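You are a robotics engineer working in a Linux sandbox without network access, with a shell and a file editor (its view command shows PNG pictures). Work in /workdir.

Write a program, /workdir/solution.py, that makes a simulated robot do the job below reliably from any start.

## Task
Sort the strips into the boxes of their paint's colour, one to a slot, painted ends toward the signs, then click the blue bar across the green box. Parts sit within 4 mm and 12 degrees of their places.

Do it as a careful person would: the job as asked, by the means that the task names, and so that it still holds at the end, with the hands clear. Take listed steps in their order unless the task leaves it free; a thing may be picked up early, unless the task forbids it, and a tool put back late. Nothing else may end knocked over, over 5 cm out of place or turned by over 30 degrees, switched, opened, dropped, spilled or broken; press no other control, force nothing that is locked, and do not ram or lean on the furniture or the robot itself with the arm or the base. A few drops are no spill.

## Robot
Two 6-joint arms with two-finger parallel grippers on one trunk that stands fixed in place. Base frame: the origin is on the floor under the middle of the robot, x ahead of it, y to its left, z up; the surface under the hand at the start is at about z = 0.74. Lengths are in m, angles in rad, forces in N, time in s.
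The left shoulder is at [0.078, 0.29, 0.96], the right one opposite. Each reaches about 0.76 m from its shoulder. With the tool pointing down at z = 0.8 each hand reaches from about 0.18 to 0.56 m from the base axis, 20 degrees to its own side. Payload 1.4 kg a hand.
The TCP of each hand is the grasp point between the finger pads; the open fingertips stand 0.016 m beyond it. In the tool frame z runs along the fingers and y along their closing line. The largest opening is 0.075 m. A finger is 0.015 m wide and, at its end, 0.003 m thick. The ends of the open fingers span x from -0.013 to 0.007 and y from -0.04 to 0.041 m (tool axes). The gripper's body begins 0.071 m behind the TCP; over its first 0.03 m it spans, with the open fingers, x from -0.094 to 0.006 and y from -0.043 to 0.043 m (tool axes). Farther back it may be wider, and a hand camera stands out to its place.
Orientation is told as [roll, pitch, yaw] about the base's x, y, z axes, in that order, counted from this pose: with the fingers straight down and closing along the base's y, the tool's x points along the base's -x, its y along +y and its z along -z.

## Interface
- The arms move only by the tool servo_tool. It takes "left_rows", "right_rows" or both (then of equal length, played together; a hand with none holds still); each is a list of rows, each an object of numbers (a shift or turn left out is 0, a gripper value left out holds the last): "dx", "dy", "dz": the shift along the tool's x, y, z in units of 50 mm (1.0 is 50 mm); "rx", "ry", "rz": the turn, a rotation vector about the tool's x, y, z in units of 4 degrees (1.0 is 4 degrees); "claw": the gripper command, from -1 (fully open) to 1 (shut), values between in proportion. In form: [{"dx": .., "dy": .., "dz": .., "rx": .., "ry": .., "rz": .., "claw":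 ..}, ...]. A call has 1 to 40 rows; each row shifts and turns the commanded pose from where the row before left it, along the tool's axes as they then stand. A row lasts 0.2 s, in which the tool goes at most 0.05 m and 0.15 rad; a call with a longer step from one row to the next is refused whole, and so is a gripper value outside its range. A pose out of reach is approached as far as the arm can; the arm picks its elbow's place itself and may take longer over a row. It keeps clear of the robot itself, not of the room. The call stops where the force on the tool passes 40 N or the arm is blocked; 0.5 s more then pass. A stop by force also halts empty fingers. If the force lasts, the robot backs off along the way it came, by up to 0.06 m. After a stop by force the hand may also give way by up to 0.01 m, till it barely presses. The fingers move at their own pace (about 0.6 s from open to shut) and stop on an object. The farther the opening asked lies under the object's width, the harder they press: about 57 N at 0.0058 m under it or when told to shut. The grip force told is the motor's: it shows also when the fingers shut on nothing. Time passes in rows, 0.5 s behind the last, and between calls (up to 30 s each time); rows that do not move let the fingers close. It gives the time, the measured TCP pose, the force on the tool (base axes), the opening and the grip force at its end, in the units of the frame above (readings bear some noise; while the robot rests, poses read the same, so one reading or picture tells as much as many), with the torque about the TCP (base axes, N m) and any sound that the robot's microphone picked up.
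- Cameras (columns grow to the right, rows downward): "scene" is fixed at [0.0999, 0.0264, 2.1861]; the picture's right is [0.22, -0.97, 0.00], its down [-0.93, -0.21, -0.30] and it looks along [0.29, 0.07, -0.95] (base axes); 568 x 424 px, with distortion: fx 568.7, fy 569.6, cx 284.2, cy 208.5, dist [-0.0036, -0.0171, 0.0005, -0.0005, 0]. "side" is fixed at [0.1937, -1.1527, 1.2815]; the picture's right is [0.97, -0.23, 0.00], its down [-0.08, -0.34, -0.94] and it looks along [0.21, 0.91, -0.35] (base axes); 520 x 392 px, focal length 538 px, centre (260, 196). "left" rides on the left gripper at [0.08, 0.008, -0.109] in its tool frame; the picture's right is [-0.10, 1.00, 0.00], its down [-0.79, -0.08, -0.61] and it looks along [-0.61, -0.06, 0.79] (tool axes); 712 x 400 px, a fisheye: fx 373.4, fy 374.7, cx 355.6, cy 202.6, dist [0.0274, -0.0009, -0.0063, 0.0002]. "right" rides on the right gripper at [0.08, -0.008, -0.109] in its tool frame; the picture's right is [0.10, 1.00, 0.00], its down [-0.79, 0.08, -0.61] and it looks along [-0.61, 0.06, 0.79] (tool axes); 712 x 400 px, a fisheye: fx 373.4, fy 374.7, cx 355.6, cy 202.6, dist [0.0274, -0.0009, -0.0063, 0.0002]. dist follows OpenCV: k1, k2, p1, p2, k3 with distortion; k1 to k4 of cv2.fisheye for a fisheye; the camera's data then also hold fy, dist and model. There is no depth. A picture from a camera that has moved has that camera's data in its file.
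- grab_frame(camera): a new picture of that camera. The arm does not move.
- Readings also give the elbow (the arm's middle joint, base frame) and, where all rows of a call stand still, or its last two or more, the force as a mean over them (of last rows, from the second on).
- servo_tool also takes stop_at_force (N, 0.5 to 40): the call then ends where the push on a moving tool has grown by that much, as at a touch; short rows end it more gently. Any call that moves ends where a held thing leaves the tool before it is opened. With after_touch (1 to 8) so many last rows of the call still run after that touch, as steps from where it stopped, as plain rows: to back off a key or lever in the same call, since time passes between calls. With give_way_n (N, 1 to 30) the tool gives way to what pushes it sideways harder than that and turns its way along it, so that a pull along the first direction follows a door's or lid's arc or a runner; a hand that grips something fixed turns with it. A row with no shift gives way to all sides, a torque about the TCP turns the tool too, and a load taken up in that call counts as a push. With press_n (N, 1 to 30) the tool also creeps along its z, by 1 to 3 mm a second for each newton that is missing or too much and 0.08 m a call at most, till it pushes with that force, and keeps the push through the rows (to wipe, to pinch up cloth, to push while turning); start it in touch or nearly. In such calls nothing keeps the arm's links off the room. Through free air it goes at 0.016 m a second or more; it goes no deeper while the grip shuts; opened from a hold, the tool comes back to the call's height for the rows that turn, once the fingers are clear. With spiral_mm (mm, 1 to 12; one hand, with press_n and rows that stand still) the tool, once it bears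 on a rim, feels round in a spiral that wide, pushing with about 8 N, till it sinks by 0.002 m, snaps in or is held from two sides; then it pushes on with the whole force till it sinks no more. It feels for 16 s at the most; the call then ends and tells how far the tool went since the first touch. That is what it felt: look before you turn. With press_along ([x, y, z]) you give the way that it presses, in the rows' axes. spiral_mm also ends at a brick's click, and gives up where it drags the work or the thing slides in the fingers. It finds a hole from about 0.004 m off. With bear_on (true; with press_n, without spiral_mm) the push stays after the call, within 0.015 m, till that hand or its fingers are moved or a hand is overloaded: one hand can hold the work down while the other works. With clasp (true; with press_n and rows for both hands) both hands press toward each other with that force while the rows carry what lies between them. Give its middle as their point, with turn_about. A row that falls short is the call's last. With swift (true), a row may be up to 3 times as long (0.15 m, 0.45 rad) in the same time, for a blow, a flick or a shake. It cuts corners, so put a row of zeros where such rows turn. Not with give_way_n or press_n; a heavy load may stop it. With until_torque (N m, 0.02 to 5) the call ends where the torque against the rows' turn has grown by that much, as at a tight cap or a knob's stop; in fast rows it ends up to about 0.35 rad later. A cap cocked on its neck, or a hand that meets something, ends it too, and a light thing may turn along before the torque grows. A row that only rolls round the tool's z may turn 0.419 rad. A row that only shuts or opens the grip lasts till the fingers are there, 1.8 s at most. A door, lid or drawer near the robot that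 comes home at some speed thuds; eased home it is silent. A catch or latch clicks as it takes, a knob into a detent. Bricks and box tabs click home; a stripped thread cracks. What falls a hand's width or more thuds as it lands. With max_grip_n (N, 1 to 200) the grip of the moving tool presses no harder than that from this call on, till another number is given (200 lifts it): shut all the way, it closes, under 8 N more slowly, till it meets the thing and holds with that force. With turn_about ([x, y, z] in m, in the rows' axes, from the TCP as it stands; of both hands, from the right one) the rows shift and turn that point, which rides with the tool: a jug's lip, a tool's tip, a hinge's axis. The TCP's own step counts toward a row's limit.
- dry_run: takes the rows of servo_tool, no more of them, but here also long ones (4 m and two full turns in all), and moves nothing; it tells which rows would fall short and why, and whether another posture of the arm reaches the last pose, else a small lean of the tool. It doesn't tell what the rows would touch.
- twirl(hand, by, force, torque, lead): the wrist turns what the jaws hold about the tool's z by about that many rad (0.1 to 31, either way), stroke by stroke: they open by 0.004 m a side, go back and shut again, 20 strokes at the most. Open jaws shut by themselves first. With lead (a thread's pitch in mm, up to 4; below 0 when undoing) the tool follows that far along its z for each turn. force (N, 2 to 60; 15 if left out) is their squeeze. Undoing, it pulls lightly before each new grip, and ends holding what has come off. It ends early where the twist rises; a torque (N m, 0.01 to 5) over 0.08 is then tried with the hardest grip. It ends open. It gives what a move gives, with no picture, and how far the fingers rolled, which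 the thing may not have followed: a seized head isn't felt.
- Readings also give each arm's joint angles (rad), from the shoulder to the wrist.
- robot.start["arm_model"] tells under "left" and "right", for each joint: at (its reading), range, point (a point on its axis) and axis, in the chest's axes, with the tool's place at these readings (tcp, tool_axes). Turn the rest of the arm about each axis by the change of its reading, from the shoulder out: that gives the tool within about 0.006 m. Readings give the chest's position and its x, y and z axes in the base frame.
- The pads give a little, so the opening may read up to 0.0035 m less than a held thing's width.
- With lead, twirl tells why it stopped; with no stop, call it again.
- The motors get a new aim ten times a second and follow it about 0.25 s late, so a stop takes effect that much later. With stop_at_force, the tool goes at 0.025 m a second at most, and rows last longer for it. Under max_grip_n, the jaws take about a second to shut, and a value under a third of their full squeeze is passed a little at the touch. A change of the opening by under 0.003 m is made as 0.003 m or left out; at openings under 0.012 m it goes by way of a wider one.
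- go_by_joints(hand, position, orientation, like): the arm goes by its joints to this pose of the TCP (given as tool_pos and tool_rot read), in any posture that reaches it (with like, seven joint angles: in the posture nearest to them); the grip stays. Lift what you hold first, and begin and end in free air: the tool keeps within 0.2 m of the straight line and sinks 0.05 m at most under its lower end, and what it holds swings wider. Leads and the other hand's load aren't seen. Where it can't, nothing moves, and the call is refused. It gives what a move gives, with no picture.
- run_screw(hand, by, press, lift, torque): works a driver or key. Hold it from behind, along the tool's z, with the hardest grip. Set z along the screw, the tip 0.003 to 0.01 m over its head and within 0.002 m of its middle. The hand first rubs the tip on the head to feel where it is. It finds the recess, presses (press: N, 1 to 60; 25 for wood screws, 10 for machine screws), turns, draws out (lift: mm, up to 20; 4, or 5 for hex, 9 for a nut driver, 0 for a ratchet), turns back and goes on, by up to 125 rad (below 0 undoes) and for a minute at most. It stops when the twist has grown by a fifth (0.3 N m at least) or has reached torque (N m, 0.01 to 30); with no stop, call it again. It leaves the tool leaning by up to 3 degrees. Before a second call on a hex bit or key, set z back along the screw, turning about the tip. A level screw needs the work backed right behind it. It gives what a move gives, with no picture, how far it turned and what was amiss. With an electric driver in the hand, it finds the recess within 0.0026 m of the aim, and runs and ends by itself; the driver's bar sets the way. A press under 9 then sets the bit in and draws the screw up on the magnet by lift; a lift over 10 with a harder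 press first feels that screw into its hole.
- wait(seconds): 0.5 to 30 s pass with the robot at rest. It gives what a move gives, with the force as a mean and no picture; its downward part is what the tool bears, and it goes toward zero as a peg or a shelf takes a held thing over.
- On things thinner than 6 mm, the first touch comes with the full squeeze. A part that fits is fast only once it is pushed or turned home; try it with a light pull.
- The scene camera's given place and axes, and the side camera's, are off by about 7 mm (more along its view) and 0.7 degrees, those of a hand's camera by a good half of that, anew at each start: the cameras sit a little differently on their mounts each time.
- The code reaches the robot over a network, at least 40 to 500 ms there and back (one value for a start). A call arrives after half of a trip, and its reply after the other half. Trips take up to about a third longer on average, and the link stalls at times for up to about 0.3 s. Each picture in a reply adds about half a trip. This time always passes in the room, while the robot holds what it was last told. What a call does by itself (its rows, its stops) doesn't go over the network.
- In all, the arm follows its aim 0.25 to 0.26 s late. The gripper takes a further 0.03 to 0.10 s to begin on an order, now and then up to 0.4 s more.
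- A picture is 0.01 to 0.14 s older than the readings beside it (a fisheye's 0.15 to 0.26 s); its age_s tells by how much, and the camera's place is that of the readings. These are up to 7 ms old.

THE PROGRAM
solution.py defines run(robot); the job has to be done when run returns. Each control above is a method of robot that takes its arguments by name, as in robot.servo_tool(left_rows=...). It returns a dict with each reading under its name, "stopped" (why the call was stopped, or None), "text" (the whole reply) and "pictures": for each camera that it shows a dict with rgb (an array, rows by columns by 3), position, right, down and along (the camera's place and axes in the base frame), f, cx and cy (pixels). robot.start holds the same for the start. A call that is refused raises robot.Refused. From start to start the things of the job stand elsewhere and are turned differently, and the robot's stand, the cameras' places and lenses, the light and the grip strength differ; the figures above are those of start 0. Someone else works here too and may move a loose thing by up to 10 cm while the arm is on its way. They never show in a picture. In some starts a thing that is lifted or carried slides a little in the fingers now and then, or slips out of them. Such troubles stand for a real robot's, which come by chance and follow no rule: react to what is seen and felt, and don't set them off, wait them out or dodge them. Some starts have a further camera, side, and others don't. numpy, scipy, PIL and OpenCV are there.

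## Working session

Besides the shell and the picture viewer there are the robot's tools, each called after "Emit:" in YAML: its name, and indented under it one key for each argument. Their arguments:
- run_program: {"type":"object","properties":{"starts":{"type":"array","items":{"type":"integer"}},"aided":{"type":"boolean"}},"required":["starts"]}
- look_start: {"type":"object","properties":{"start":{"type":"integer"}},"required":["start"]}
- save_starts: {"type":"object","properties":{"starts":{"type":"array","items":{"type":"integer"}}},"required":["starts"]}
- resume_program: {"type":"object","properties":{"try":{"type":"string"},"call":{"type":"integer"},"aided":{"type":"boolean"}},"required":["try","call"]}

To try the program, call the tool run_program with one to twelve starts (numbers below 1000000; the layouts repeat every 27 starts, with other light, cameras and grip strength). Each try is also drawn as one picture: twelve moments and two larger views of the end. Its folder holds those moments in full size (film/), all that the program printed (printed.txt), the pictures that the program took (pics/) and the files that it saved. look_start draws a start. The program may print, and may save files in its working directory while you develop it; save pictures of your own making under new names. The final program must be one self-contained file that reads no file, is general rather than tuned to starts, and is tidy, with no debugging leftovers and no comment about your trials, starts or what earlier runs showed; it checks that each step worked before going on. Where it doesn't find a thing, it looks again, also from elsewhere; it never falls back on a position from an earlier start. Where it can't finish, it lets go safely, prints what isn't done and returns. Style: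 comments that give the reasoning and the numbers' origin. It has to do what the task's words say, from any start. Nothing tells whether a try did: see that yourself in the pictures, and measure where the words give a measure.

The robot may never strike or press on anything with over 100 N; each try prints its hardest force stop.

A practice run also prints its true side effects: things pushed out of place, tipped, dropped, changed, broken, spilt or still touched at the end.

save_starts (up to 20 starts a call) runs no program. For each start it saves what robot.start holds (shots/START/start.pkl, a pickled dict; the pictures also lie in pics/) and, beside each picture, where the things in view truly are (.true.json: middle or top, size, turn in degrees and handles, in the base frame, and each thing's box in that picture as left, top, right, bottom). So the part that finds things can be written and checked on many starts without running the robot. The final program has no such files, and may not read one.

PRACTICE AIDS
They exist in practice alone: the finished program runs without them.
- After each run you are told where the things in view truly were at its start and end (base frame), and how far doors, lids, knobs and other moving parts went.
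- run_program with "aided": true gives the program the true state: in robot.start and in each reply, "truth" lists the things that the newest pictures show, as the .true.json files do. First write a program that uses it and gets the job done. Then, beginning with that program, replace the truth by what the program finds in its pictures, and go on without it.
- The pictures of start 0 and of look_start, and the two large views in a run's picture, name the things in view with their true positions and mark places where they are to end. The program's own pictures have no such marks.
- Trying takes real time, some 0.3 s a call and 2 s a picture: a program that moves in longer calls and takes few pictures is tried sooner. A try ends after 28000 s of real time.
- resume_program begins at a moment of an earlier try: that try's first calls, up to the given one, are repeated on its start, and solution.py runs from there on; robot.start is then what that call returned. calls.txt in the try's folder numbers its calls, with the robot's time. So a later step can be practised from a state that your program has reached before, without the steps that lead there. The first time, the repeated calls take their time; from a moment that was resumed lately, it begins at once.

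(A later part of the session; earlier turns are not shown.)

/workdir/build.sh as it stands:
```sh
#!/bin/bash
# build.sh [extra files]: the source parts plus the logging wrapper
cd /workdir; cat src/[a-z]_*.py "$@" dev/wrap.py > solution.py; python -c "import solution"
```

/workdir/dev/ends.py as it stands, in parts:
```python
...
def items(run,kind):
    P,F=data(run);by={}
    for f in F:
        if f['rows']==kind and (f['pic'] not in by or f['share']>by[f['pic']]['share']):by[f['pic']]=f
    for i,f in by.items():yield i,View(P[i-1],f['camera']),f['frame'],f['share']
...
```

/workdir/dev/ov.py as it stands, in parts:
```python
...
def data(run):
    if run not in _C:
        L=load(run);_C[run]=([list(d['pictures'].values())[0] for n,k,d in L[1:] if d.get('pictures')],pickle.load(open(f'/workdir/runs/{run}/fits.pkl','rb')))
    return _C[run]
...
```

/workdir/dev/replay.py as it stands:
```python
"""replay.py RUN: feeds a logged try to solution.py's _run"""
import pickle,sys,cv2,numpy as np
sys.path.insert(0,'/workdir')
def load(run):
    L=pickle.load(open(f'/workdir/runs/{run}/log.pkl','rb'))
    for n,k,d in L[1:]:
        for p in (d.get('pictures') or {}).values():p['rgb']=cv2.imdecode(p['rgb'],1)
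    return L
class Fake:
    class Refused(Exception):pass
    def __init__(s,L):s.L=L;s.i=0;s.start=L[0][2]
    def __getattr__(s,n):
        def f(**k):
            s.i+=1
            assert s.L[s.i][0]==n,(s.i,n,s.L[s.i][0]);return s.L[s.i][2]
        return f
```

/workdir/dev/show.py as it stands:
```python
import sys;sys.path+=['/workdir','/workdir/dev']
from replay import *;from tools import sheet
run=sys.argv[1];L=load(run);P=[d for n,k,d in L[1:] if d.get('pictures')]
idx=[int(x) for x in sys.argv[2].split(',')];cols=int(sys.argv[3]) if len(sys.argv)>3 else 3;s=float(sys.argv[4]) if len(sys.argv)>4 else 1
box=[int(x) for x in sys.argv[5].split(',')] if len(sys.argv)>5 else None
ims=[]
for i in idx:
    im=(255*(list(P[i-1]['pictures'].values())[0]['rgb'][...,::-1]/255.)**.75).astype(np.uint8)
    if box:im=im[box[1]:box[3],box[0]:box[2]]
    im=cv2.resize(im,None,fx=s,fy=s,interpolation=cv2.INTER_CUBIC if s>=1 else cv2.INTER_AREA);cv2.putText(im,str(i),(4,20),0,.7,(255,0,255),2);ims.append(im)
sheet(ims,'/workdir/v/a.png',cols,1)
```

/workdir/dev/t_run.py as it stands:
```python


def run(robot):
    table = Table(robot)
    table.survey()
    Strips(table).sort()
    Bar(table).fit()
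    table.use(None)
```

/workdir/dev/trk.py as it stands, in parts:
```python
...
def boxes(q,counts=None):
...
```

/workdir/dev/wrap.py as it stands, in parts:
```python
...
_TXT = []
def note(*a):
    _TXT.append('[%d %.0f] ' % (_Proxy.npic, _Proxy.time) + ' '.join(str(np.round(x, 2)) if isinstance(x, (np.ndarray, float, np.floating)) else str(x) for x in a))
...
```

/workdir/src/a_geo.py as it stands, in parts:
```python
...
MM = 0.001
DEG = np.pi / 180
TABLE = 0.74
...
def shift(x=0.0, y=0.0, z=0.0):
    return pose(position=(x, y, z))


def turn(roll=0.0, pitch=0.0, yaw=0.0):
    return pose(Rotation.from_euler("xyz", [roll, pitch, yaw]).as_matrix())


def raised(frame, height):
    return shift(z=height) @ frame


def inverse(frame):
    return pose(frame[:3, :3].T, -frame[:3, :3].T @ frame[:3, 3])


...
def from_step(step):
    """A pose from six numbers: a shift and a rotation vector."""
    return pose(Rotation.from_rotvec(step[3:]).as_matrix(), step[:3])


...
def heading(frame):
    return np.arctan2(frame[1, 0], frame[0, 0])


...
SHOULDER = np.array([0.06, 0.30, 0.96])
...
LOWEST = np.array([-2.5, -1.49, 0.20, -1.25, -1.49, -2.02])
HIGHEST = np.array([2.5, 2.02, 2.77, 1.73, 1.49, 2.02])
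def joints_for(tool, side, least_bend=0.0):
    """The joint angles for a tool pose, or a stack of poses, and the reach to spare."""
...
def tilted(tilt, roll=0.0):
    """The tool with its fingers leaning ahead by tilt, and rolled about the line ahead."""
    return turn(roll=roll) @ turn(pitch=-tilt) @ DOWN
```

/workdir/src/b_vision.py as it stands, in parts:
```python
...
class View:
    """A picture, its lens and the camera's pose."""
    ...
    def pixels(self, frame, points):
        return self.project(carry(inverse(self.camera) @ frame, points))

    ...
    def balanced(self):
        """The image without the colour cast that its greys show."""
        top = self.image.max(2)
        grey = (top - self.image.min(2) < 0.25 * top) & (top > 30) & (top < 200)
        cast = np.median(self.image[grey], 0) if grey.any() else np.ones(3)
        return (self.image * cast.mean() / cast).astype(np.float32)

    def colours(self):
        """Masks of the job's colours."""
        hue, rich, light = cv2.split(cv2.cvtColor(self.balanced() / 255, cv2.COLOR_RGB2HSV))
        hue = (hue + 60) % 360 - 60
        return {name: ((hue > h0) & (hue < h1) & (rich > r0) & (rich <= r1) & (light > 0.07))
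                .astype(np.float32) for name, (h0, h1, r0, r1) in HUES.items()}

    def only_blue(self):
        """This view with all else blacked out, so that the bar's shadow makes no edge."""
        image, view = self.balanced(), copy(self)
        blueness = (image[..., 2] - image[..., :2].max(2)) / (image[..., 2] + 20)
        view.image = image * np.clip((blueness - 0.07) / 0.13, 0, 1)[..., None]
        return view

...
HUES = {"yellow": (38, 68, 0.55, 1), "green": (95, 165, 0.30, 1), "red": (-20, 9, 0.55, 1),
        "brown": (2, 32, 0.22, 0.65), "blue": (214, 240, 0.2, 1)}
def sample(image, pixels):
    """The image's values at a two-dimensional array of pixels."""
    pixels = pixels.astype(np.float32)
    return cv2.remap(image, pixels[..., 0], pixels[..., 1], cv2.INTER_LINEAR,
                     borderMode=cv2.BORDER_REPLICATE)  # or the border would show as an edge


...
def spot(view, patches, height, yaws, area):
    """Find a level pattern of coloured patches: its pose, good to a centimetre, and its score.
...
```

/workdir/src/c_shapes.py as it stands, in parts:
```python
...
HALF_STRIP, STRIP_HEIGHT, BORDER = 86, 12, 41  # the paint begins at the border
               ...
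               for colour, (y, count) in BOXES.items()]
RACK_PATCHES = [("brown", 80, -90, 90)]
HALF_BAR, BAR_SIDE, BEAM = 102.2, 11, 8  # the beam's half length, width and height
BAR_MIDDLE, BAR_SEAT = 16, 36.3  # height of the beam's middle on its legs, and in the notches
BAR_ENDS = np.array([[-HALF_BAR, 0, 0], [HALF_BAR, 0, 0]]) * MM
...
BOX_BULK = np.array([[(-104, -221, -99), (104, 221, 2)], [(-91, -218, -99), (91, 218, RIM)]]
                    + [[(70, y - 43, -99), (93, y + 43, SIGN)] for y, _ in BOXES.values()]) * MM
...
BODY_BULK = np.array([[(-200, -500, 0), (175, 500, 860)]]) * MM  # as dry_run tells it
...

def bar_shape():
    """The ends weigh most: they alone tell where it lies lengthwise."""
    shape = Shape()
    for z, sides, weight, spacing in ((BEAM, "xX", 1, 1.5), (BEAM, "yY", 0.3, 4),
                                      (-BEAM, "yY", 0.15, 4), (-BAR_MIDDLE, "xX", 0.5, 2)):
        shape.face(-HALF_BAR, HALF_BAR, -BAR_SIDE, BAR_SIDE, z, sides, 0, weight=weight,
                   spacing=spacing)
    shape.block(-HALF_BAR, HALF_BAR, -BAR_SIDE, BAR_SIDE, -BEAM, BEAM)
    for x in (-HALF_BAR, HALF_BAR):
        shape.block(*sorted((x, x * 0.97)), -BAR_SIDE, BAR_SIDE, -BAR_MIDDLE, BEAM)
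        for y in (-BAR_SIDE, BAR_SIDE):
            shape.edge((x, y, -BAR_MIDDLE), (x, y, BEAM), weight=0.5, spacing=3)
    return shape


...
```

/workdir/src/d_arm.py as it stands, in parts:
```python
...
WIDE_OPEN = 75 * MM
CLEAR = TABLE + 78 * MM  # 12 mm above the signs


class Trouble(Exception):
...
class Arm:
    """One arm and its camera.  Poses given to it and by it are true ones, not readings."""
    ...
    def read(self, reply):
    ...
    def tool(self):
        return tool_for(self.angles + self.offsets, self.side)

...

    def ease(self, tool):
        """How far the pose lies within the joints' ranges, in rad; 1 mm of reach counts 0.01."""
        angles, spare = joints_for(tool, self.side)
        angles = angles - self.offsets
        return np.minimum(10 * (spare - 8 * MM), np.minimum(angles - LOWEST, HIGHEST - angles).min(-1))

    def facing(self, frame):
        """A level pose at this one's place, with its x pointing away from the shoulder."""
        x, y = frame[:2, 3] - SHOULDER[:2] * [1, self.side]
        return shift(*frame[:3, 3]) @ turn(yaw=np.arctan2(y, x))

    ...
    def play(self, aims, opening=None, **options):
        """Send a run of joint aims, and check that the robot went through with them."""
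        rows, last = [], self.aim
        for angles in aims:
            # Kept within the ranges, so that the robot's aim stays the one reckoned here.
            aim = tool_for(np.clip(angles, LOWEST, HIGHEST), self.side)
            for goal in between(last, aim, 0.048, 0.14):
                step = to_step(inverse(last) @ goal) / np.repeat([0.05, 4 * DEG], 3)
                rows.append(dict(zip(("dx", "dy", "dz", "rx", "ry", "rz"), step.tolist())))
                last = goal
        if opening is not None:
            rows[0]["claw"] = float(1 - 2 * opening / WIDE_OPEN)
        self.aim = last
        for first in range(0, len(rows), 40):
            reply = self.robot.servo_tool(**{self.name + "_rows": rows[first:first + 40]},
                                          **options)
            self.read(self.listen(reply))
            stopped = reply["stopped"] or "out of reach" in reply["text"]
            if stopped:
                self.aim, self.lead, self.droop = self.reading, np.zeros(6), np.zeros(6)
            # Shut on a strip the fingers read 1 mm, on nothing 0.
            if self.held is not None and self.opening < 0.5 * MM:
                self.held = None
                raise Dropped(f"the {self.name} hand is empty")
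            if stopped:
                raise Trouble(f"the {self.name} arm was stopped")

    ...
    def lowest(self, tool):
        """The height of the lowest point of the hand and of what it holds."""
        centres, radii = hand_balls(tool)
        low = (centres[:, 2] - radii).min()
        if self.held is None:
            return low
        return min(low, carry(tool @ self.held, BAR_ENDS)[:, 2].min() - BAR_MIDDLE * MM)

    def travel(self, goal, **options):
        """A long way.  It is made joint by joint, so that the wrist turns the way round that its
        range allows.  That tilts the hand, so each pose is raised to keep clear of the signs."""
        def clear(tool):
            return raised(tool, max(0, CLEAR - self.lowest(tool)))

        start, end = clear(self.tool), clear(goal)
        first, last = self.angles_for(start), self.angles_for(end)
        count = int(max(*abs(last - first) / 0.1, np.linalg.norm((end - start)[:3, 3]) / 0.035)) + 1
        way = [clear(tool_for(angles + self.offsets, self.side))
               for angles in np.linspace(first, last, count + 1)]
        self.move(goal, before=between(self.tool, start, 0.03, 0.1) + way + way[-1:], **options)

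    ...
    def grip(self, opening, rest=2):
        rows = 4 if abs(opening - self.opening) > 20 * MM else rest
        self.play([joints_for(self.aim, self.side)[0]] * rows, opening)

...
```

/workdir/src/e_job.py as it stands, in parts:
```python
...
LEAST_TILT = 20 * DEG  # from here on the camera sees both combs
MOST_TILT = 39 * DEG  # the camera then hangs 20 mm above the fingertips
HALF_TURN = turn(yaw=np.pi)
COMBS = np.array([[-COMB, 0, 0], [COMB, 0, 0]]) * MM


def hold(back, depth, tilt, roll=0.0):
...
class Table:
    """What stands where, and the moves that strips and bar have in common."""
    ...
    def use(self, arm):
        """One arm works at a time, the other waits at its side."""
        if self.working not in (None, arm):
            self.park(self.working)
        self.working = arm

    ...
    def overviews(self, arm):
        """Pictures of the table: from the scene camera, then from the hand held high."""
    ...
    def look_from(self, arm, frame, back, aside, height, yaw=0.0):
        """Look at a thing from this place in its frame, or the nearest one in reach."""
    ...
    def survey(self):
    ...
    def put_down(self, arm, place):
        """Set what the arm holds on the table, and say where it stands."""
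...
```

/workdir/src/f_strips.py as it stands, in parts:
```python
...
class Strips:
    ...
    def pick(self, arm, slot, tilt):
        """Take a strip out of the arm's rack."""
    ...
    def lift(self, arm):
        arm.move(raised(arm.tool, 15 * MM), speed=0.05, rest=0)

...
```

View /workdir/v/a.png

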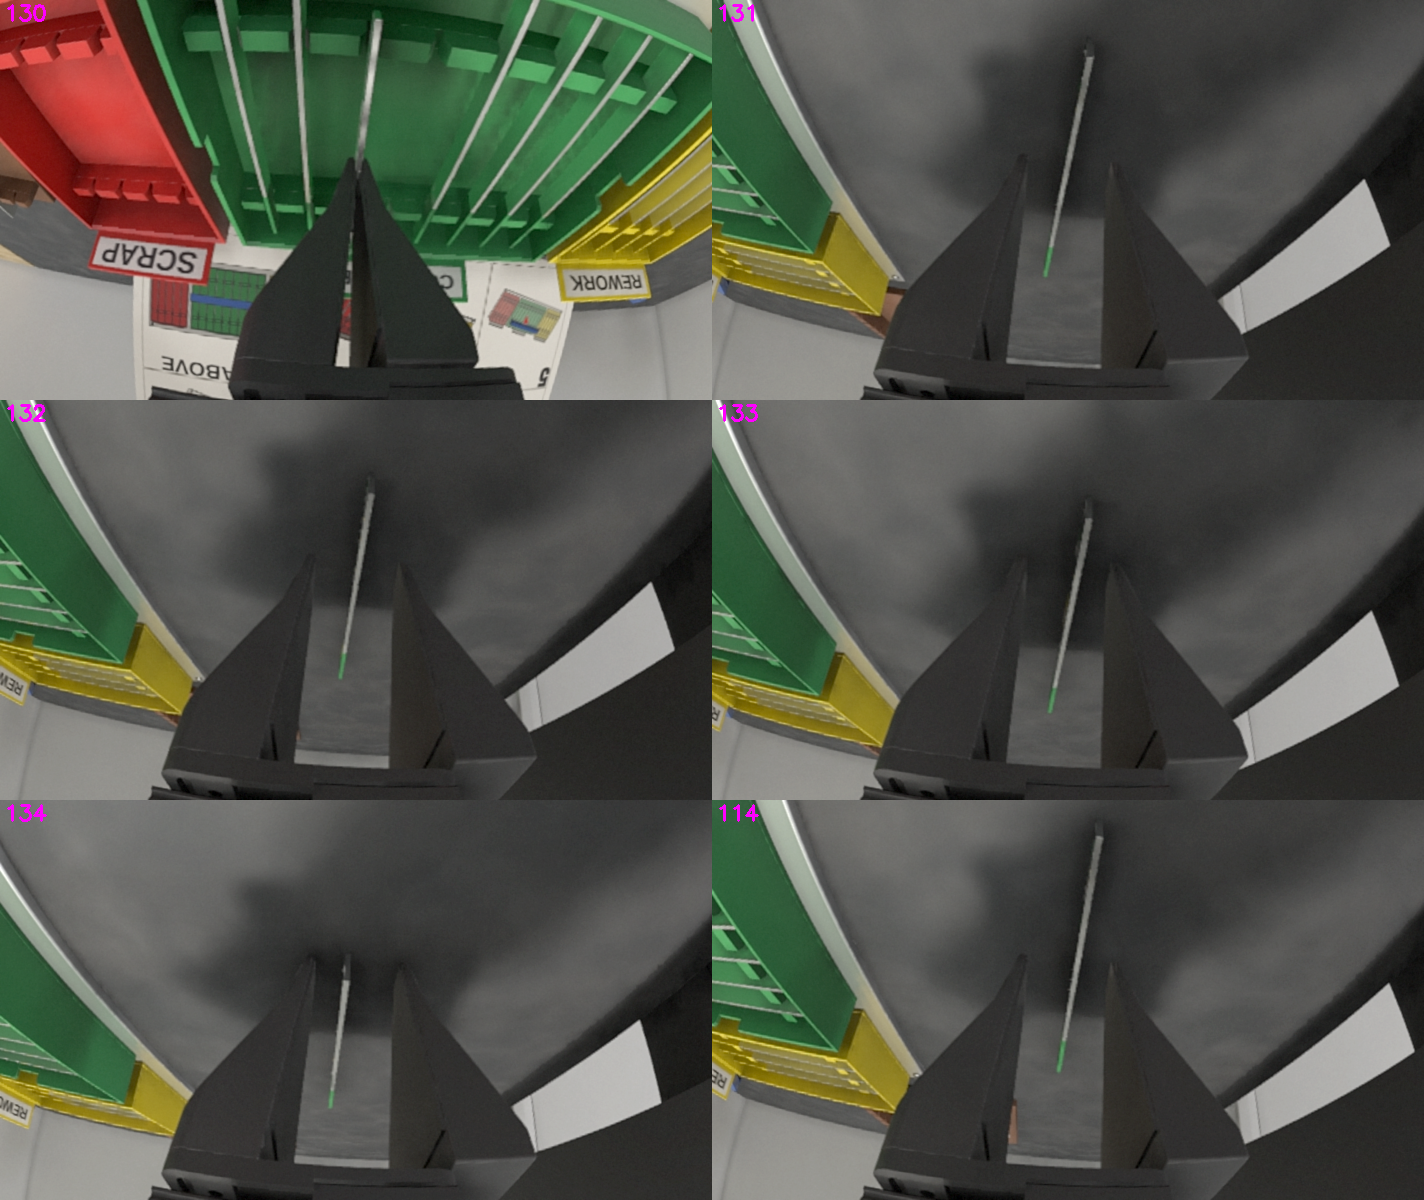

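```bash
cd /workdir/dev; tail -32 ../runs/022_start200/notes.txt | grep -v '^  ' | cut -c1-400; cat > t21.py <<'E'
from har import *
L=load('022_start200');np.set_printoptions(precision=3,suppress=True,linewidth=200)
for n,k,d in L[-4:]:
    print(n,len(k.get('left_rows',[])),len(k.get('right_rows',[])));print(d['text'])
n,k,d=L[-1]
f=Fake(L);a=Arm(f,'left')
for j in range(len(L)-1,0,-1):
    if 'out of reach' in L[j][2].get('text',''):break
a.read(L[j-1][2]);T=a.reading
for i,r in enumerate(L[j][1]['left_rows']):
    T=T@from_step(np.array([r[x] for x in('dx','dy','dz','rx','ry','rz')])*np.repeat([.05,4*DEG],3));print(i+1,T[:3,3],joints_for(T,1)[0])
E
python t21.py
```

```text
[40 216] Traceback (most recent call last):
<run_path>.Trouble: the left arm was stopped

servo_tool 2 0
time: 208.9
left_tool_pos: [0.2557, 0.2591, 0.7591]
left_tool_rot: [-0.023, -0.401, 1.58]
left_force: [-0.6, 1.2, -0.2]
left_mean force: [-0.85, 0.21, 0.47]
left_moment: [0.0, 0.0, 0.01]
left_opening: 0.0238
left_grasp_force: 0.0
left_joint angles: [0.33, 0.225, 0.0, 2.602, 0.431, 1.957, 1.929]
left_elbow: [0.1349, 0.2741, 1.2172]
right_tool_pos: [0.2448, -0.4682, 0.9817]
right_tool_rot: [-0.051, 0.002, -0.005]
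right_force: [0.7, -0.2, 0.5]
right_mean force: [0.01, 0.17, 0.07]
right_moment: [0.01, 0.0, 0.01]
right_opening: 0.075
right_grasp_force: 0.0
right_joint angles: [-0.609, 0.019, 0.0, 1.801, 1.293, 1.613, -0.606]
right_elbow: [0.081, -0.314, 1.2243]
left joints allow a turn about the tool's z of: [0.873, 0.0]
chest position: [-0.0001, 0.0001, 0.96]
chest axes: [[1.0, 0.0, 0.0], [0.0, 1.0, 0.0], [0.0, 0.0, 1.0]]
servo_tool 3 0
time: 210.4
left_tool_pos: [0.2583, 0.2579, 0.7851]
left_tool_rot: [-0.035, -0.398, 1.583]
left_force: [-0.3, 0.5, -1.2]
left_moment: [0.0, 0.01, 0.0]
left_opening: 0.0238
left_grasp_force: 0.0
left_joint angles: [0.33, 0.112, 0.0, 2.573, 0.562, 1.957, 1.927]
left_elbow: [0.1069, 0.2839, 1.222]
right_tool_pos: [0.2448, -0.4682, 0.9817]
right_tool_rot: [-0.051, 0.002, -0.005]
right_force: [0.4, 0.5, -1.2]
right_moment: [0.0, 0.03, -0.01]
right_opening: 0.075
right_grasp_force: 0.1
right_joint angles: [-0.609, 0.019, 0.0, 1.801, 1.293, 1.613, -0.606]
right_elbow: [0.081, -0.314, 1.2243]
left joints allow a turn about the tool's z of: [3.84, 0.0]
chest position: [-0.0001, 0.0001, 0.96]
chest axes: [[1.0, 0.0, 0.0], [0.0, 1.0, 0.0], [0.0, 0.0, 1.0]]
servo_tool 2 0
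time: 211.6
left_tool_pos: [0.2668, 0.2551, 0.8341]
left_tool_rot: [-0.064, -0.389, 1.593]
left_force: [0.2, 0.1, -0.7]
left_moment: [-0.02, -0.02, -0.02]
left_opening: 0.0238
left_grasp_force: 0.1
left_joint angles: [0.33, -0.049, 0.0, 2.473, 0.792, 1.958, 1.925]
left_elbow: [0.067, 0.298, 1.2238]
right_tool_pos: [0.2448, -0.4682, 0.9817]
right_tool_rot: [-0.051, 0.002, -0.005]
right_force: [0.3, -0.2, 1.0]
right_moment: [0.02, -0.02, 0.0]
right_opening: 0.075
right_grasp_force: 0.0
right_joint angles: [-0.609, 0.019, 0.0, 1.801, 1.293, 1.613, -0.606]
right_elbow: [0.081, -0.314, 1.2243]
left joints allow a turn about the tool's z of: [4.189, 0.0]
chest position: [-0.0001, 0.0001, 0.96]
chest axes: [[1.0, 0.0, 0.0], [0.0, 1.0, 0.0], [0.0, 0.0, 1.0]]
servo_tool 40 0
time: 216.2
left_tool_pos: [0.2098, 0.2818, 0.8411]
left_tool_rot: [0.115, 0.022, 0.239]
left_force: [2.6, -0.9, -0.2]
left_moment: [0.03, 0.01, 0.03]
left_opening: 0.0297
left_grasp_force: 0.1
left_joint angles: [0.126, -0.077, 0.0, 2.496, 0.785, 1.67, 0.367]
left_elbow: [0.0599, 0.2999, 1.223]
left hand out of reach, approached as far as the arm can: row 19 (row 19: the arm would meet the robot's body; short by 0.003 m and 0.087 rad)
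right_tool_pos: [0.2448, -0.4682, 0.9817]
right_tool_rot: [-0.051, 0.002, -0.005]
right_force: [0.2, -0.5, -0.4]
right_moment: [0.0, -0.02, -0.02]
right_opening: 0.075
right_grasp_force: 0.0
right_joint angles: [-0.609, 0.019, 0.0, 1.801, 1.293, 1.613, -0.606]
right_elbow: [0.081, -0.314, 1.2243]
left joints allow a turn about the tool's z of: [0.0, -1.745]
chest position: [-0.0001, 0.0001, 0.96]
chest axes: [[1.0, 0.0, 0.0], [0.0, 1.0, 0.0], [0.0, 0.0, 1.0]]
1 [0.275 0.252 0.835] [-0.333 -0.04   2.225  1.006  0.387  1.928]
2 [0.275 0.252 0.835] [-0.333 -0.04   2.225  1.006  0.387  1.928]
3 [0.267 0.252 0.833] [-0.318 -0.041  2.232  1.005  0.36   1.814]
4 [0.261 0.253 0.832] [-0.305 -0.044  2.235  1.008  0.341  1.715]
5 [0.256 0.253 0.832] [-0.292 -0.046  2.237  1.01   0.323  1.617]
6 [0.251 0.254 0.832] [-0.28  -0.048  2.238  1.01   0.304  1.519]
7 [0.247 0.255 0.832] [-0.267 -0.049  2.24   1.006  0.286  1.42 ]
8 [0.244 0.256 0.832] [-0.254 -0.049  2.242  0.997  0.267  1.322]
9 [0.242 0.257 0.832] [-0.242 -0.05   2.244  0.987  0.249  1.224]
10 [0.238 0.258 0.832] [-0.229 -0.051  2.246  0.987  0.231  1.126]
11 [0.234 0.26  0.833] [-0.216 -0.052  2.247  0.987  0.212  1.027]
12 [0.231 0.263 0.834] [-0.203 -0.054  2.249  0.987  0.194  0.929]
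13 [0.228 0.265 0.834] [-0.191 -0.055  2.25   0.987  0.175  0.831]
14 [0.225 0.268 0.835] [-0.178 -0.056  2.252  0.986  0.157  0.732]
15 [0.222 0.27  0.835] [-0.165 -0.058  2.253  0.986  0.138  0.634]
16 [0.22  0.273 0.836] [-0.153 -0.059  2.254  0.986  0.12   0.536]
17 [0.218 0.276 0.837] [-0.14  -0.061  2.256  0.986  0.101  0.437]
18 [0.217 0.279 0.837] [-0.127 -0.062  2.257  0.986  0.083  0.339]
19 [0.215 0.283 0.837] [-0.115 -0.063  2.259  0.985  0.065  0.241]
20 [0.215 0.286 0.837] [-0.102 -0.065  2.26   0.985  0.046  0.143]
21 [0.214 0.289 0.838] [-0.089 -0.066  2.262  0.985  0.028  0.044]
22 [0.214 0.292 0.837] [-0.076 -0.068  2.263  0.985  0.009 -0.054]
23 [0.214 0.295 0.837] [-0.064 -0.069  2.265  0.984 -0.009 -0.152]
24 [0.215 0.298 0.837] [-0.051 -0.07   2.267  0.984 -0.028 -0.251]
25 [0.216 0.301 0.837] [-0.038 -0.072  2.268  0.984 -0.046 -0.349]
26 [0.217 0.304 0.836] [-0.026 -0.073  2.27   0.984 -0.065 -0.447]
27 [0.219 0.307 0.836] [-0.013 -0.075  2.271  0.983 -0.083 -0.546]
28 [0.221 0.309 0.835] [-0.    -0.076  2.273  0.983 -0.101 -0.644]
29 [0.223 0.311 0.834] [ 0.012 -0.078  2.274  0.983 -0.12  -0.742]
30 [0.225 0.313 0.834] [ 0.025 -0.079  2.276  0.983 -0.138 -0.841]
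31 [0.228 0.315 0.833] [ 0.038 -0.08   2.277  0.982 -0.157 -0.939]
32 [0.231 0.316 0.832] [ 0.05  -0.082  2.279  0.983 -0.175 -1.037]
33 [0.231 0.317 0.832] [ 0.063 -0.085  2.279  0.997 -0.194 -1.136]
34 [0.233 0.318 0.832] [ 0.076 -0.088  2.279  1.005 -0.212 -1.234]
35 [0.237 0.319 0.832] [ 0.088 -0.09   2.28   1.006 -0.23  -1.332]
36 [0.241 0.319 0.831] [ 0.101 -0.092  2.282  1.006 -0.249 -1.431]
37 [0.246 0.319 0.831] [ 0.114 -0.093  2.284  0.999 -0.267 -1.529]
38 [0.253 0.319 0.83 ] [ 0.126 -0.093  2.287  0.986 -0.286 -1.627]
39 [0.257 0.319 0.829] [ 0.139 -0.09   2.29   0.979 -0.304 -1.725]
40 [0.257 0.319 0.829] [ 0.139 -0.09   2.29   0.979 -0.304 -1.725]
```

```bash
cd /workdir; python - <<'E'
p='src/d_arm.py';s=open(p).read()
s=s.replace('''CLEAR = TABLE + 78 * MM  # 12 mm above the signs
''','''CLEAR = TABLE + 78 * MM  # 12 mm above the signs
ELBOW_ROOM = 110 * MM  # the camera meets the upper arm at 75 mm from the shoulder's upright axis
''')
a=s.index('    def ease(');b=s.index('    def facing(')
s=s[:a]+'''    def camera_out(self, tool):
        """The camera's place on the floor plan, counted from the shoulder."""
        return tool[..., :2, :] @ self.mount[:, 3] - SHOULDER[:2] * [1, self.side]

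    def ease(self, tool):
        """How far the pose lies within the joints' ranges, in rad; 1 mm of reach counts 0.01."""
        angles, spare = joints_for(tool, self.side)
        angles = angles - self.offsets
        spare = np.minimum(spare - 8 * MM,
                           np.linalg.norm(self.camera_out(tool), axis=-1) - ELBOW_ROOM + 20 * MM)
        return np.minimum(10 * spare, np.minimum(angles - LOWEST, HIGHEST - angles).min(-1))

'''+s[b:]
s=s.replace('''        range allows.  That tilts the hand, so each pose is raised to keep clear of the signs."""
        def clear(tool):
            return raised(tool, max(0, CLEAR - self.lowest(tool)))
''','''        range allows.  That tilts the hand, so each pose is raised to keep clear of the signs."""
        def clear(tool):
            out = self.camera_out(tool)
            out *= max(0, ELBOW_ROOM / np.linalg.norm(out) - 1)
            return shift(*out, max(0, CLEAR - self.lowest(tool))) @ tool
''')
open(p,'w').write(s)
E
cat > dev/t_flat.py <<'E'


def run(robot):
    table = Table(robot)
    table.survey()
    strips = Strips(table)
    arm = table.arms[0]
    def pictures():
        for view in table.overviews(arm):
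            pass
    slots = list(table.waiting[arm])
    strips.pick(arm, slots[0], LEAST_TILT); strips.lift(arm)
    x, y = table.boxes[arm][:2, 3]
    first = table.put_down(arm, shift(x - 0.22, y + 0.2, TABLE + 6 * MM) @ turn(yaw=-1.0))
    note('first', first[:3, 3] * 1000, heading(first) / DEG)
    strips.pick(arm, slots[1], LEAST_TILT); strips.lift(arm)
    second = shift(x - 0.22, y - 0.02, TABLE + 6 * MM) @ turn(yaw=-1.3)
    arm.travel(raised(second @ inverse(arm.held), 0.06))
    arm.held = None
    arm.grip(30 * MM)
    pictures()
    for s in (first, second):
        table.look_from(arm, arm.facing(s), 0.03, 0, 0.09)
        table.look_from(arm, s, 0.03, 0, 0.05)
    table.use(None)
E
./build.sh dev/t_flat.py
```

```text
(no output)
```

Emit:
run_program:
  starts: [0,23]

```text
start 0: the program ran to its end; ended at 125 s after 68 calls; force stops 0; side effects: none; picture: runs/023_start0/film.png
truly, at the start (base frame, m): yellow-tipped strip middle [0.5, 0.486, 0.766], turned -108.0 degrees; green-tipped strip middle [0.493, 0.465, 0.766], turned -108.0 degrees; green-tipped strip middle [0.487, 0.444, 0.766], turned 72.0 degrees; yellow-tipped strip middle [0.48, 0.423, 0.766], turned -108.0 degrees; green-tipped strip middle [0.473, 0.402, 0.766], turned -108.0 degrees; yellow-tipped strip middle [0.466, 0.381, 0.766], turned 72.0 degrees; yellow-tipped strip middle [0.46, 0.36, 0.766], turned -108.0 degrees; green-tipped strip middle [0.453, 0.339, 0.766], turned -108.0 degrees; green-tipped strip middle [0.389, -0.206, 0.766], turned -96.0 degrees; red-tipped strip middle [0.386, -0.228, 0.766], turned 84.0 degrees; green-tipped strip middle [0.384, -0.25, 0.766], turned -96.0 degrees; green-tipped strip middle [0.382, -0.271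, 0.766], turned -96.0 degrees; red-tipped strip middle [0.38, -0.293, 0.766], turned -96.0 degrees; red-tipped strip middle [0.378, -0.315, 0.766], turned -96.0 degrees; green-tipped strip middle [0.376, -0.337, 0.766], turned 84.0 degrees; red-tipped strip middle [0.373, -0.359, 0.766], turned -96.0 degrees
truly, at the end (base frame, m): yellow-tipped strip middle [0.298, 0.244, 0.746], turned -149.0 degrees; green-tipped strip middle [0.285, 0.029, 0.746], turned -166.0 degrees; green-tipped strip middle [0.487, 0.444, 0.766], turned 72.0 degrees; yellow-tipped strip middle [0.48, 0.423, 0.766], turned -108.0 degrees; green-tipped strip middle [0.473, 0.402, 0.766], turned -108.0 degrees; yellow-tipped strip middle [0.466, 0.381, 0.766], turned 72.0 degrees; yellow-tipped strip middle [0.46, 0.36, 0.766], turned -108.0 degrees; green-tipped strip middle [0.453, 0.339, 0.766], turned -108.0 degrees; green-tipped strip middle [0.389, -0.206, 0.766], turned -96.0 degrees; red-tipped strip middle [0.386, -0.228, 0.766], turned 84.0 degrees; green-tipped strip middle [0.384, -0.25, 0.766], turned -96.0 degrees; green-tipped strip middle [0.382, -0.271, 0.766], turned -96.0 degrees; red-tipped strip middle [0.38, -0.293, 0.766], turned -96.0 degrees; red-tipped strip middle [0.378, -0.315, 0.766], turned -96.0 degrees; green-tipped strip middle [0.376, -0.337, 0.766], turned 84.0 degrees; red-tipped strip middle [0.373, -0.359, 0.766], turned -96.0 degrees
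Traceback (most recent call last):
  File "solution.py", line 1673, in run
    _run(_Proxy(robot))
    ~~~~^^^^^^^^^^^^^^^
  File "solution.py", line 1628, in run
    table.look_from(arm, arm.facing(s), 0.03, 0, 0.09)
    ~~~~~~~~~~~~~~~^^^^^^^^^^^^^^^^^^^^^^^^^^^^^^^^^^^
  File "solution.py", line 898, in look_from
    raise Trouble("a thing lies out of sight")
<run_path>.Trouble: a thing lies out of sight

start 23: the program ran to its end; ended at 144 s after 80 calls; force stops 0; side effects: none; picture: runs/023_start23/film.png
truly, at the start (base frame, m): yellow-tipped strip middle [0.545, 0.395, 0.766], turned -70.0 degrees; green-tipped strip middle [0.552, 0.374, 0.766], turned -70.0 degrees; green-tipped strip middle [0.56, 0.353, 0.766], turned 110.0 degrees; yellow-tipped strip middle [0.567, 0.333, 0.766], turned -70.0 degrees; green-tipped strip middle [0.575, 0.312, 0.766], turned -70.0 degrees; yellow-tipped strip middle [0.582, 0.291, 0.766], turned 110.0 degrees; yellow-tipped strip middle [0.59, 0.271, 0.766], turned -70.0 degrees; green-tipped strip middle [0.597, 0.25, 0.766], turned -70.0 degrees; green-tipped strip middle [0.595, -0.341, 0.766], turned -113.0 degrees; red-tipped strip middle [0.586, -0.361, 0.766], turned 67.0 degrees; green-tipped strip middle [0.577, -0.382, 0.766], turned -113.0 degrees; green-tipped strip middle [0.569, -0.402, 0.766], turned -113.0 degrees; red-tipped strip middle [0.56, -0.422, 0.766], turned -113.0 degrees; red-tipped strip middle [0.551, -0.442, 0.766], turned -113.0 degrees; green-tipped strip middle [0.542, -0.462, 0.766], turned 67.0 degrees; red-tipped strip middle [0.534, -0.483, 0.766], turned -113.0 degrees
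truly, at the end (base frame, m): yellow-tipped strip middle [0.393, 0.142, 0.746], turned -149.0 degrees; green-tipped strip middle [0.386, -0.078, 0.746], turned -166.0 degrees; green-tipped strip middle [0.56, 0.353, 0.766], turned 110.0 degrees; yellow-tipped strip middle [0.567, 0.333, 0.766], turned -70.0 degrees; green-tipped strip middle [0.575, 0.312, 0.766], turned -70.0 degrees; yellow-tipped strip middle [0.582, 0.291, 0.766], turned 110.0 degrees; yellow-tipped strip middle [0.59, 0.271, 0.766], turned -70.0 degrees; green-tipped strip middle [0.597, 0.25, 0.766], turned -70.0 degrees; green-tipped strip middle [0.595, -0.341, 0.766], turned -113.0 degrees; red-tipped strip middle [0.586, -0.361, 0.766], turned 67.0 degrees; green-tipped strip middle [0.577, -0.382, 0.766], turned -113.0 degrees; green-tipped strip middle [0.569, -0.402, 0.766], turned -113.0 degrees; red-tipped strip middle [0.56, -0.422, 0.766], turned -113.0 degrees; red-tipped strip middle [0.551, -0.442, 0.766], turned -113.0 degrees; green-tipped strip middle [0.542, -0.462, 0.766], turned 67.0 degrees; red-tipped strip middle [0.534, -0.483, 0.766], turned -113.0 degrees
```

```bash
cd /workdir; grep -E 'first|scene' runs/023_start23/notes.txt runs/023_start0/notes.txt; python dev/show.py 023_start23 22,23,24,25,26,27 2 1
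```

```text
runs/023_start23/notes.txt:[4 19] scene 0.83 [ 10.3  -18.23   7.45  -0.02   0.    -0.88]
runs/023_start23/notes.txt:[9 37] scene 0.82 [ 10.76 -21.69   6.04  -0.03   0.    -3.12]
runs/023_start23/notes.txt:[12 53] scene 0.83 [ 18.41 -27.21   8.18  -0.02   0.   -23.95]
runs/023_start23/notes.txt:[18 90] first [399.39 146.47 746.  ] -57.47
runs/023_start23/notes.txt:[21 113] scene 0.84 [ 16.17 -26.51   8.13  -0.01   0.   -25.03]
runs/023_start0/notes.txt:[4 24] scene 0.88 [13.27 -7.43 -6.92 -0.03  0.01  4.2 ]
runs/023_start0/notes.txt:[9 42] scene 0.88 [ 11.72 -11.41  -7.91  -0.04   0.02   2.89]
runs/023_start0/notes.txt:[12 56] scene 0.88 [ 16.32 -10.6   -7.2   -0.03   0.   -14.79]
runs/023_start0/notes.txt:[18 92] first [285.61 253.64 746.  ] -57.28
runs/023_start0/notes.txt:[21 114] scene 0.88 [ 18.33 -13.2   -7.09  -0.03   0.   -25.35]
```

View /workdir/v/a.png

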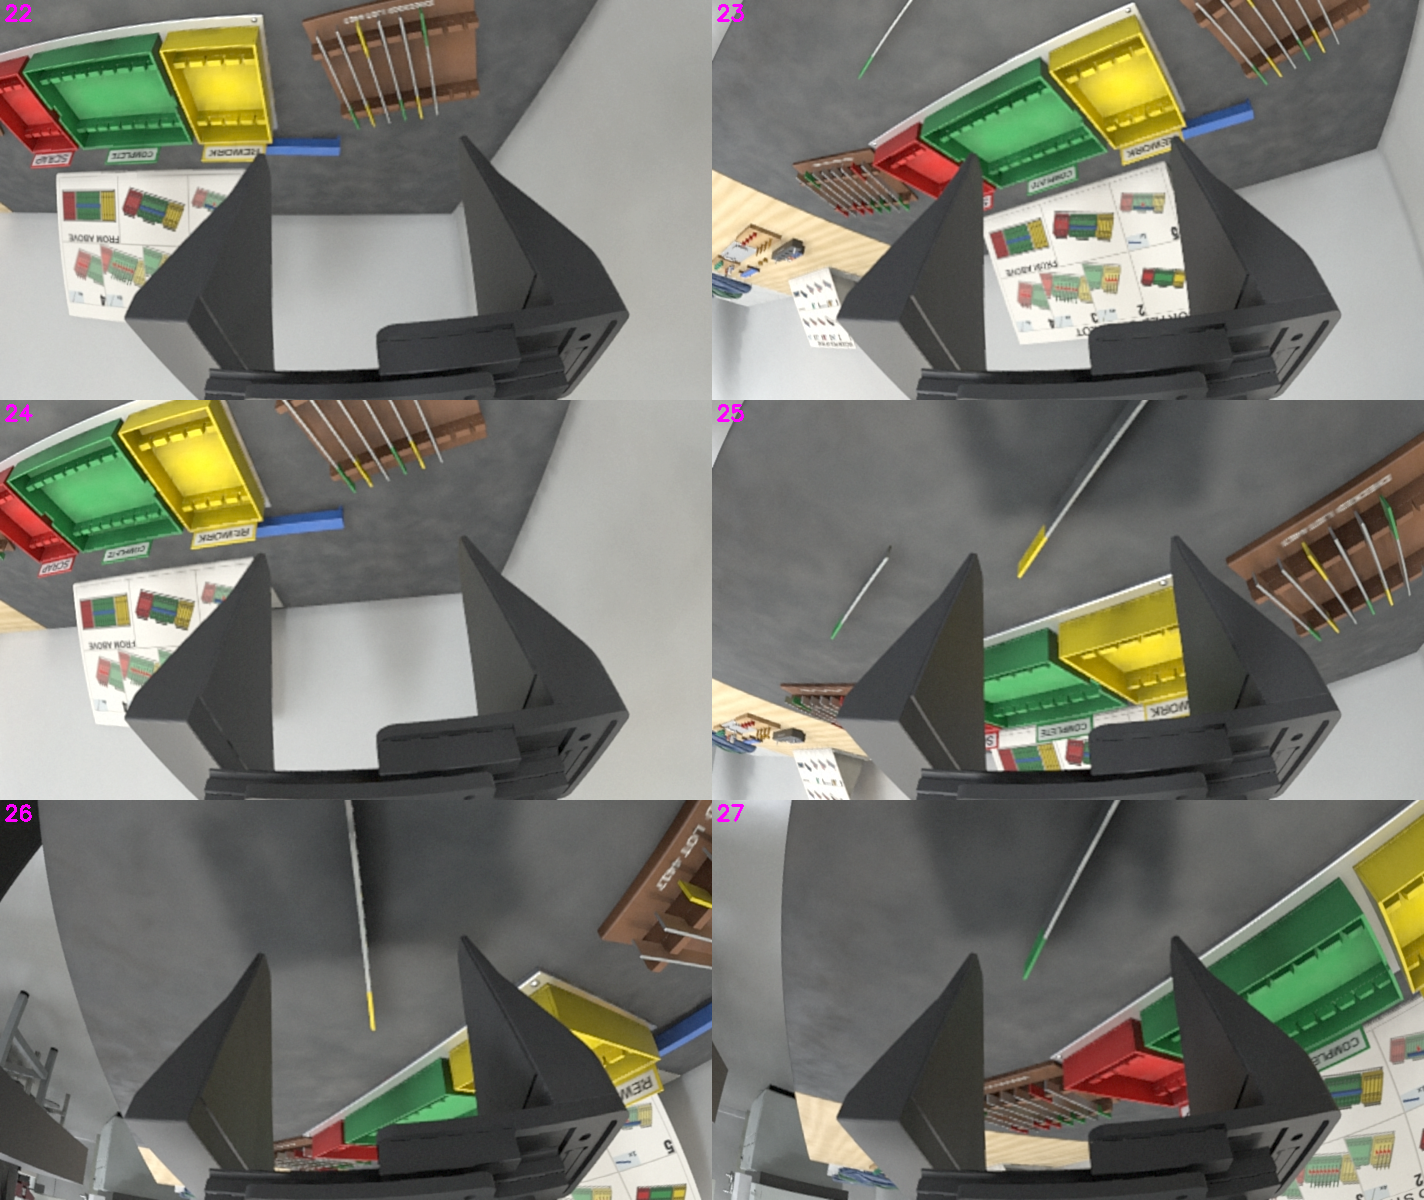

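```bash
cd /workdir; python dev/show.py 023_start23 21 1 2; cp v/a.png v/b.png;  python dev/show.py 023_start0 21 1 2; python -c "
import cv2,numpy as np
a=cv2.imread('v/a.png');b=cv2.imread('v/b.png');cv2.imwrite('v/a.png',np.hstack([a[:700,200:1000],b[:700,200:1000]]))"
```

```text
(no output)
```

View /workdir/v/a.png

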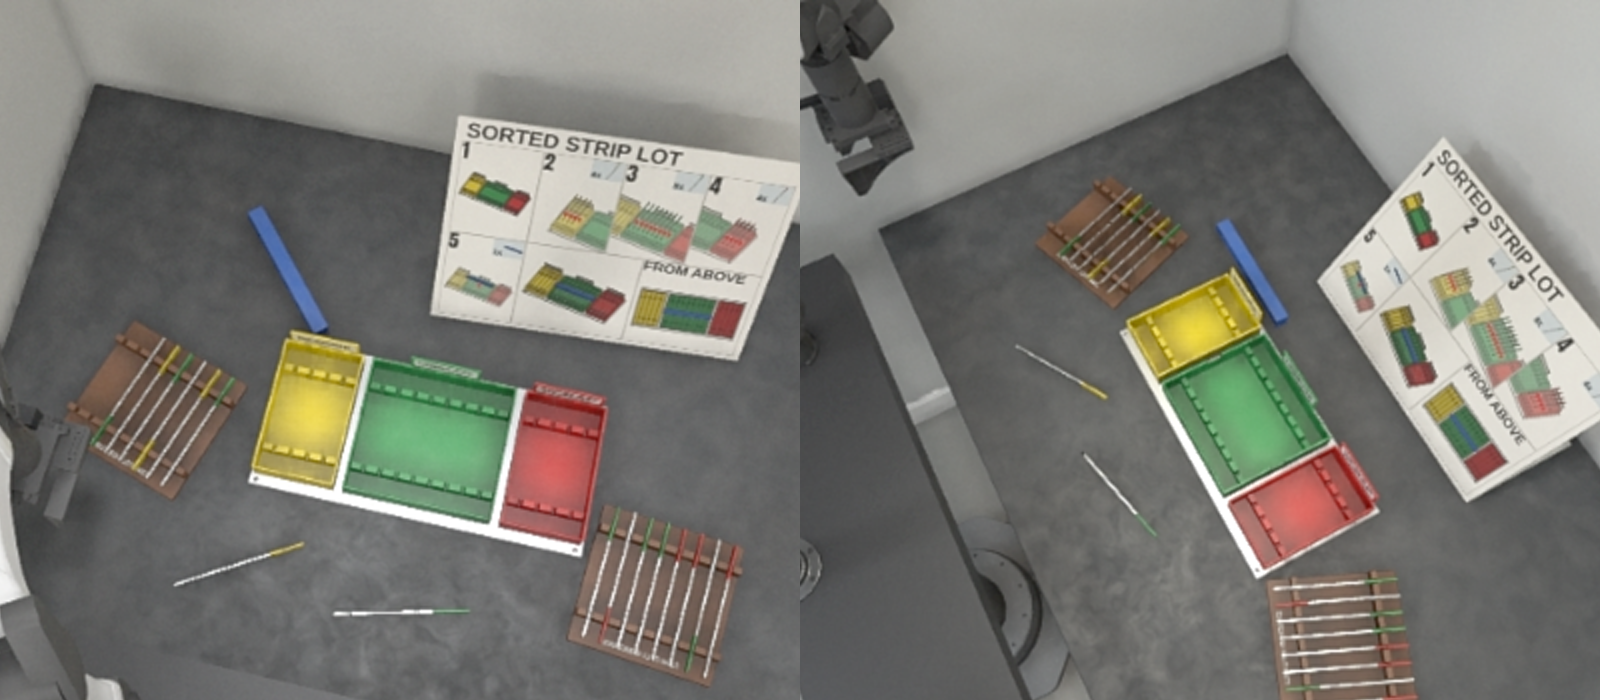

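```bash
cd /workdir; python - <<'E'
p='src/b_vision.py';s=open(p).read()
old=s[s.index('    def colours(self):'):s.index('    def only_blue')]
new='''    def colours(self):
        """Masks of the job's colours, and of thin things that are lighter than their ground."""
        hue, rich, light = cv2.split(cv2.cvtColor(self.balanced() / 255, cv2.COLOR_RGB2HSV))
        hue = (hue + 60) % 360 - 60
        masks = {name: (hue > h0) & (hue < h1) & (rich > r0) & (rich <= r1) & (light > 0.07)
                 for name, (h0, h1, r0, r1) in HUES.items()}
        masks["light"] = self.image.max(2) > 1.2 * cv2.medianBlur(self.rgb.max(2), 21) + 6
        return {name: mask.astype(np.float32) for name, mask in masks.items()}

'''
s=s.replace(old,new)
open(p,'w').write(s)

p='src/c_shapes.py';s=open(p).read()
s=s.replace('''RACK_PATCHES = [("brown", 80, -90, 90)]
''','''RACK_PATCHES = [("brown", 80, -90, 90)]
STRIP_PATCHES = [("light", HALF_STRIP, -3, 3)]
''')
s=s.replace('''def bar_shape():''','''def painted_way(view, strip):
    """No turn or a half turn: the one that points the strip's x toward its more coloured end."""
    x, y = np.mgrid[48:82:2, -9:9:0.5]
    ahead, behind = (sample(view.balanced(), view.pixels(strip, np.dstack([way * x, y, 0 * y + 6]) * MM))
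                     for way in (1, -1))
    more = np.ptp(ahead, axis=2).max(1) - np.ptp(behind, axis=2).max(1)
    note('paint', more.mean())
    return np.eye(4) if more.mean() > 0 else HALF_TURN


def bar_shape():''')
open(p,'w').write(s)

p='src/e_job.py';s=open(p).read()
s=s.replace('HALF_TURN = turn(yaw=np.pi)\n','')
open(p,'w').write(s)
p='src/a_geo.py';s=open(p).read()
s=s.replace('''def raised(frame, height):''','''HALF_TURN = turn(yaw=np.pi)


def raised(frame, height):''')
open(p,'w').write(s)
E
./build.sh dev/t_run.py; cd dev; cat > t22.py <<'E'
from har import *
import time
for side in (1,):
    a=Arm(Fake(load('023_start0')),'left')
    for x,z,t in product((.3,.33,.36,.4),(.9,.93,.96),(-.2,-.3,-.4)):
        T=shift(x,.12,z)@turn(yaw=-.5)@tilted(t);c=T@a.mount
        if a.ease(T)>.03:print(x,z,t,a.ease(T).round(2),c[:3,3].round(2),(c[0,3]+(c[2,3]-.74)*np.tan(.66+t-.53)).round(2))
from ov import data
for run in('023_start0','023_start23'):
    P,F=data(run);f=[f for f in F if f['pic']==21][0]
    v=View(P[20]);v.camera=f['guess']@inverse(f['frame'])@v.camera
    v.screens=[(f['guess'],BOX_BULK+np.array([[-8],[8]])*MM),(np.eye(4),BODY_BULK)]
    x,y=f['guess'][:2,3]
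    for area in((.17,x-.05,y+.1,y+.3),(.17,x-.05,y-.13,y+.09),(.17,.9,-.7,.7),(.17,x+.1,y-.25,y-.1)):
        t=time.time();s,sc=spot(v,STRIP_PATCHES,12,np.arange(0,180,2)*DEG,area);s=raised(s,6*MM);s=s@painted_way(v,s);print(s[:3,3]*1000,heading(s)/DEG,sc,time.time()-t,S._TXT[-1])
    cv2.imwrite(f'/workdir/v/{run[-1]}.png',v.colours()['light']*255)
cv2.imwrite('/workdir/v/a.png',np.hstack([cv2.imread('/workdir/v/0.png'),cv2.imread('/workdir/v/3.png')]))
E
python t22.py
```

```text
0.3 0.9 -0.2 0.22 [0.25 0.15 1.02] 0.23
0.3 0.9 -0.3 0.11 [0.26 0.15 1.03] 0.21
0.3 0.93 -0.2 0.11 [0.25 0.15 1.05] 0.23
0.33 0.9 -0.2 0.17 [0.28 0.15 1.02] 0.26
0.33 0.9 -0.3 0.05 [0.29 0.15 1.03] 0.24
0.33 0.93 -0.2 0.06 [0.28 0.15 1.05] 0.26
0.36 0.9 -0.2 0.1 [0.31 0.15 1.02] 0.29
[284.     256.5859 746.    ] -58.00000000000003 0.5729112 0.18024182319641113 [0 0] paint -58.01
[278.      41.5859 746.    ] -74.00000000000001 0.5091708 0.17674946784973145 [0 0] paint -24.0
[284. 257. 746.] -58.00000000000003 0.5733069 0.599419116973877 [0 0] paint -57.98
[ 341.     -192.4141  746.    ] -4.0000000000000195 0.15259348 0.1803879737854004 [0 0] paint -35.91
[401.     137.5075 746.    ] -58.00000000000003 0.4873656 0.17377662658691406 [0 0] paint -63.34
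[395.     -77.4925 746.    ] -76.0 0.4165493 0.17877650260925293 [0 0] paint -18.6
[401. 137. 746.] -58.00000000000003 0.4879034 0.5514945983886719 [0 0] paint -62.99
[ 500.     -299.4925  746.    ] -2.000000000000017 0.0607317 0.1863100528717041 [0 0] paint -28.44[ WARN:0@1.622] global loadsave.cpp:1063 imwrite_ Unsupported depth image for selected encoder is fallbacked to CV_8U.
```

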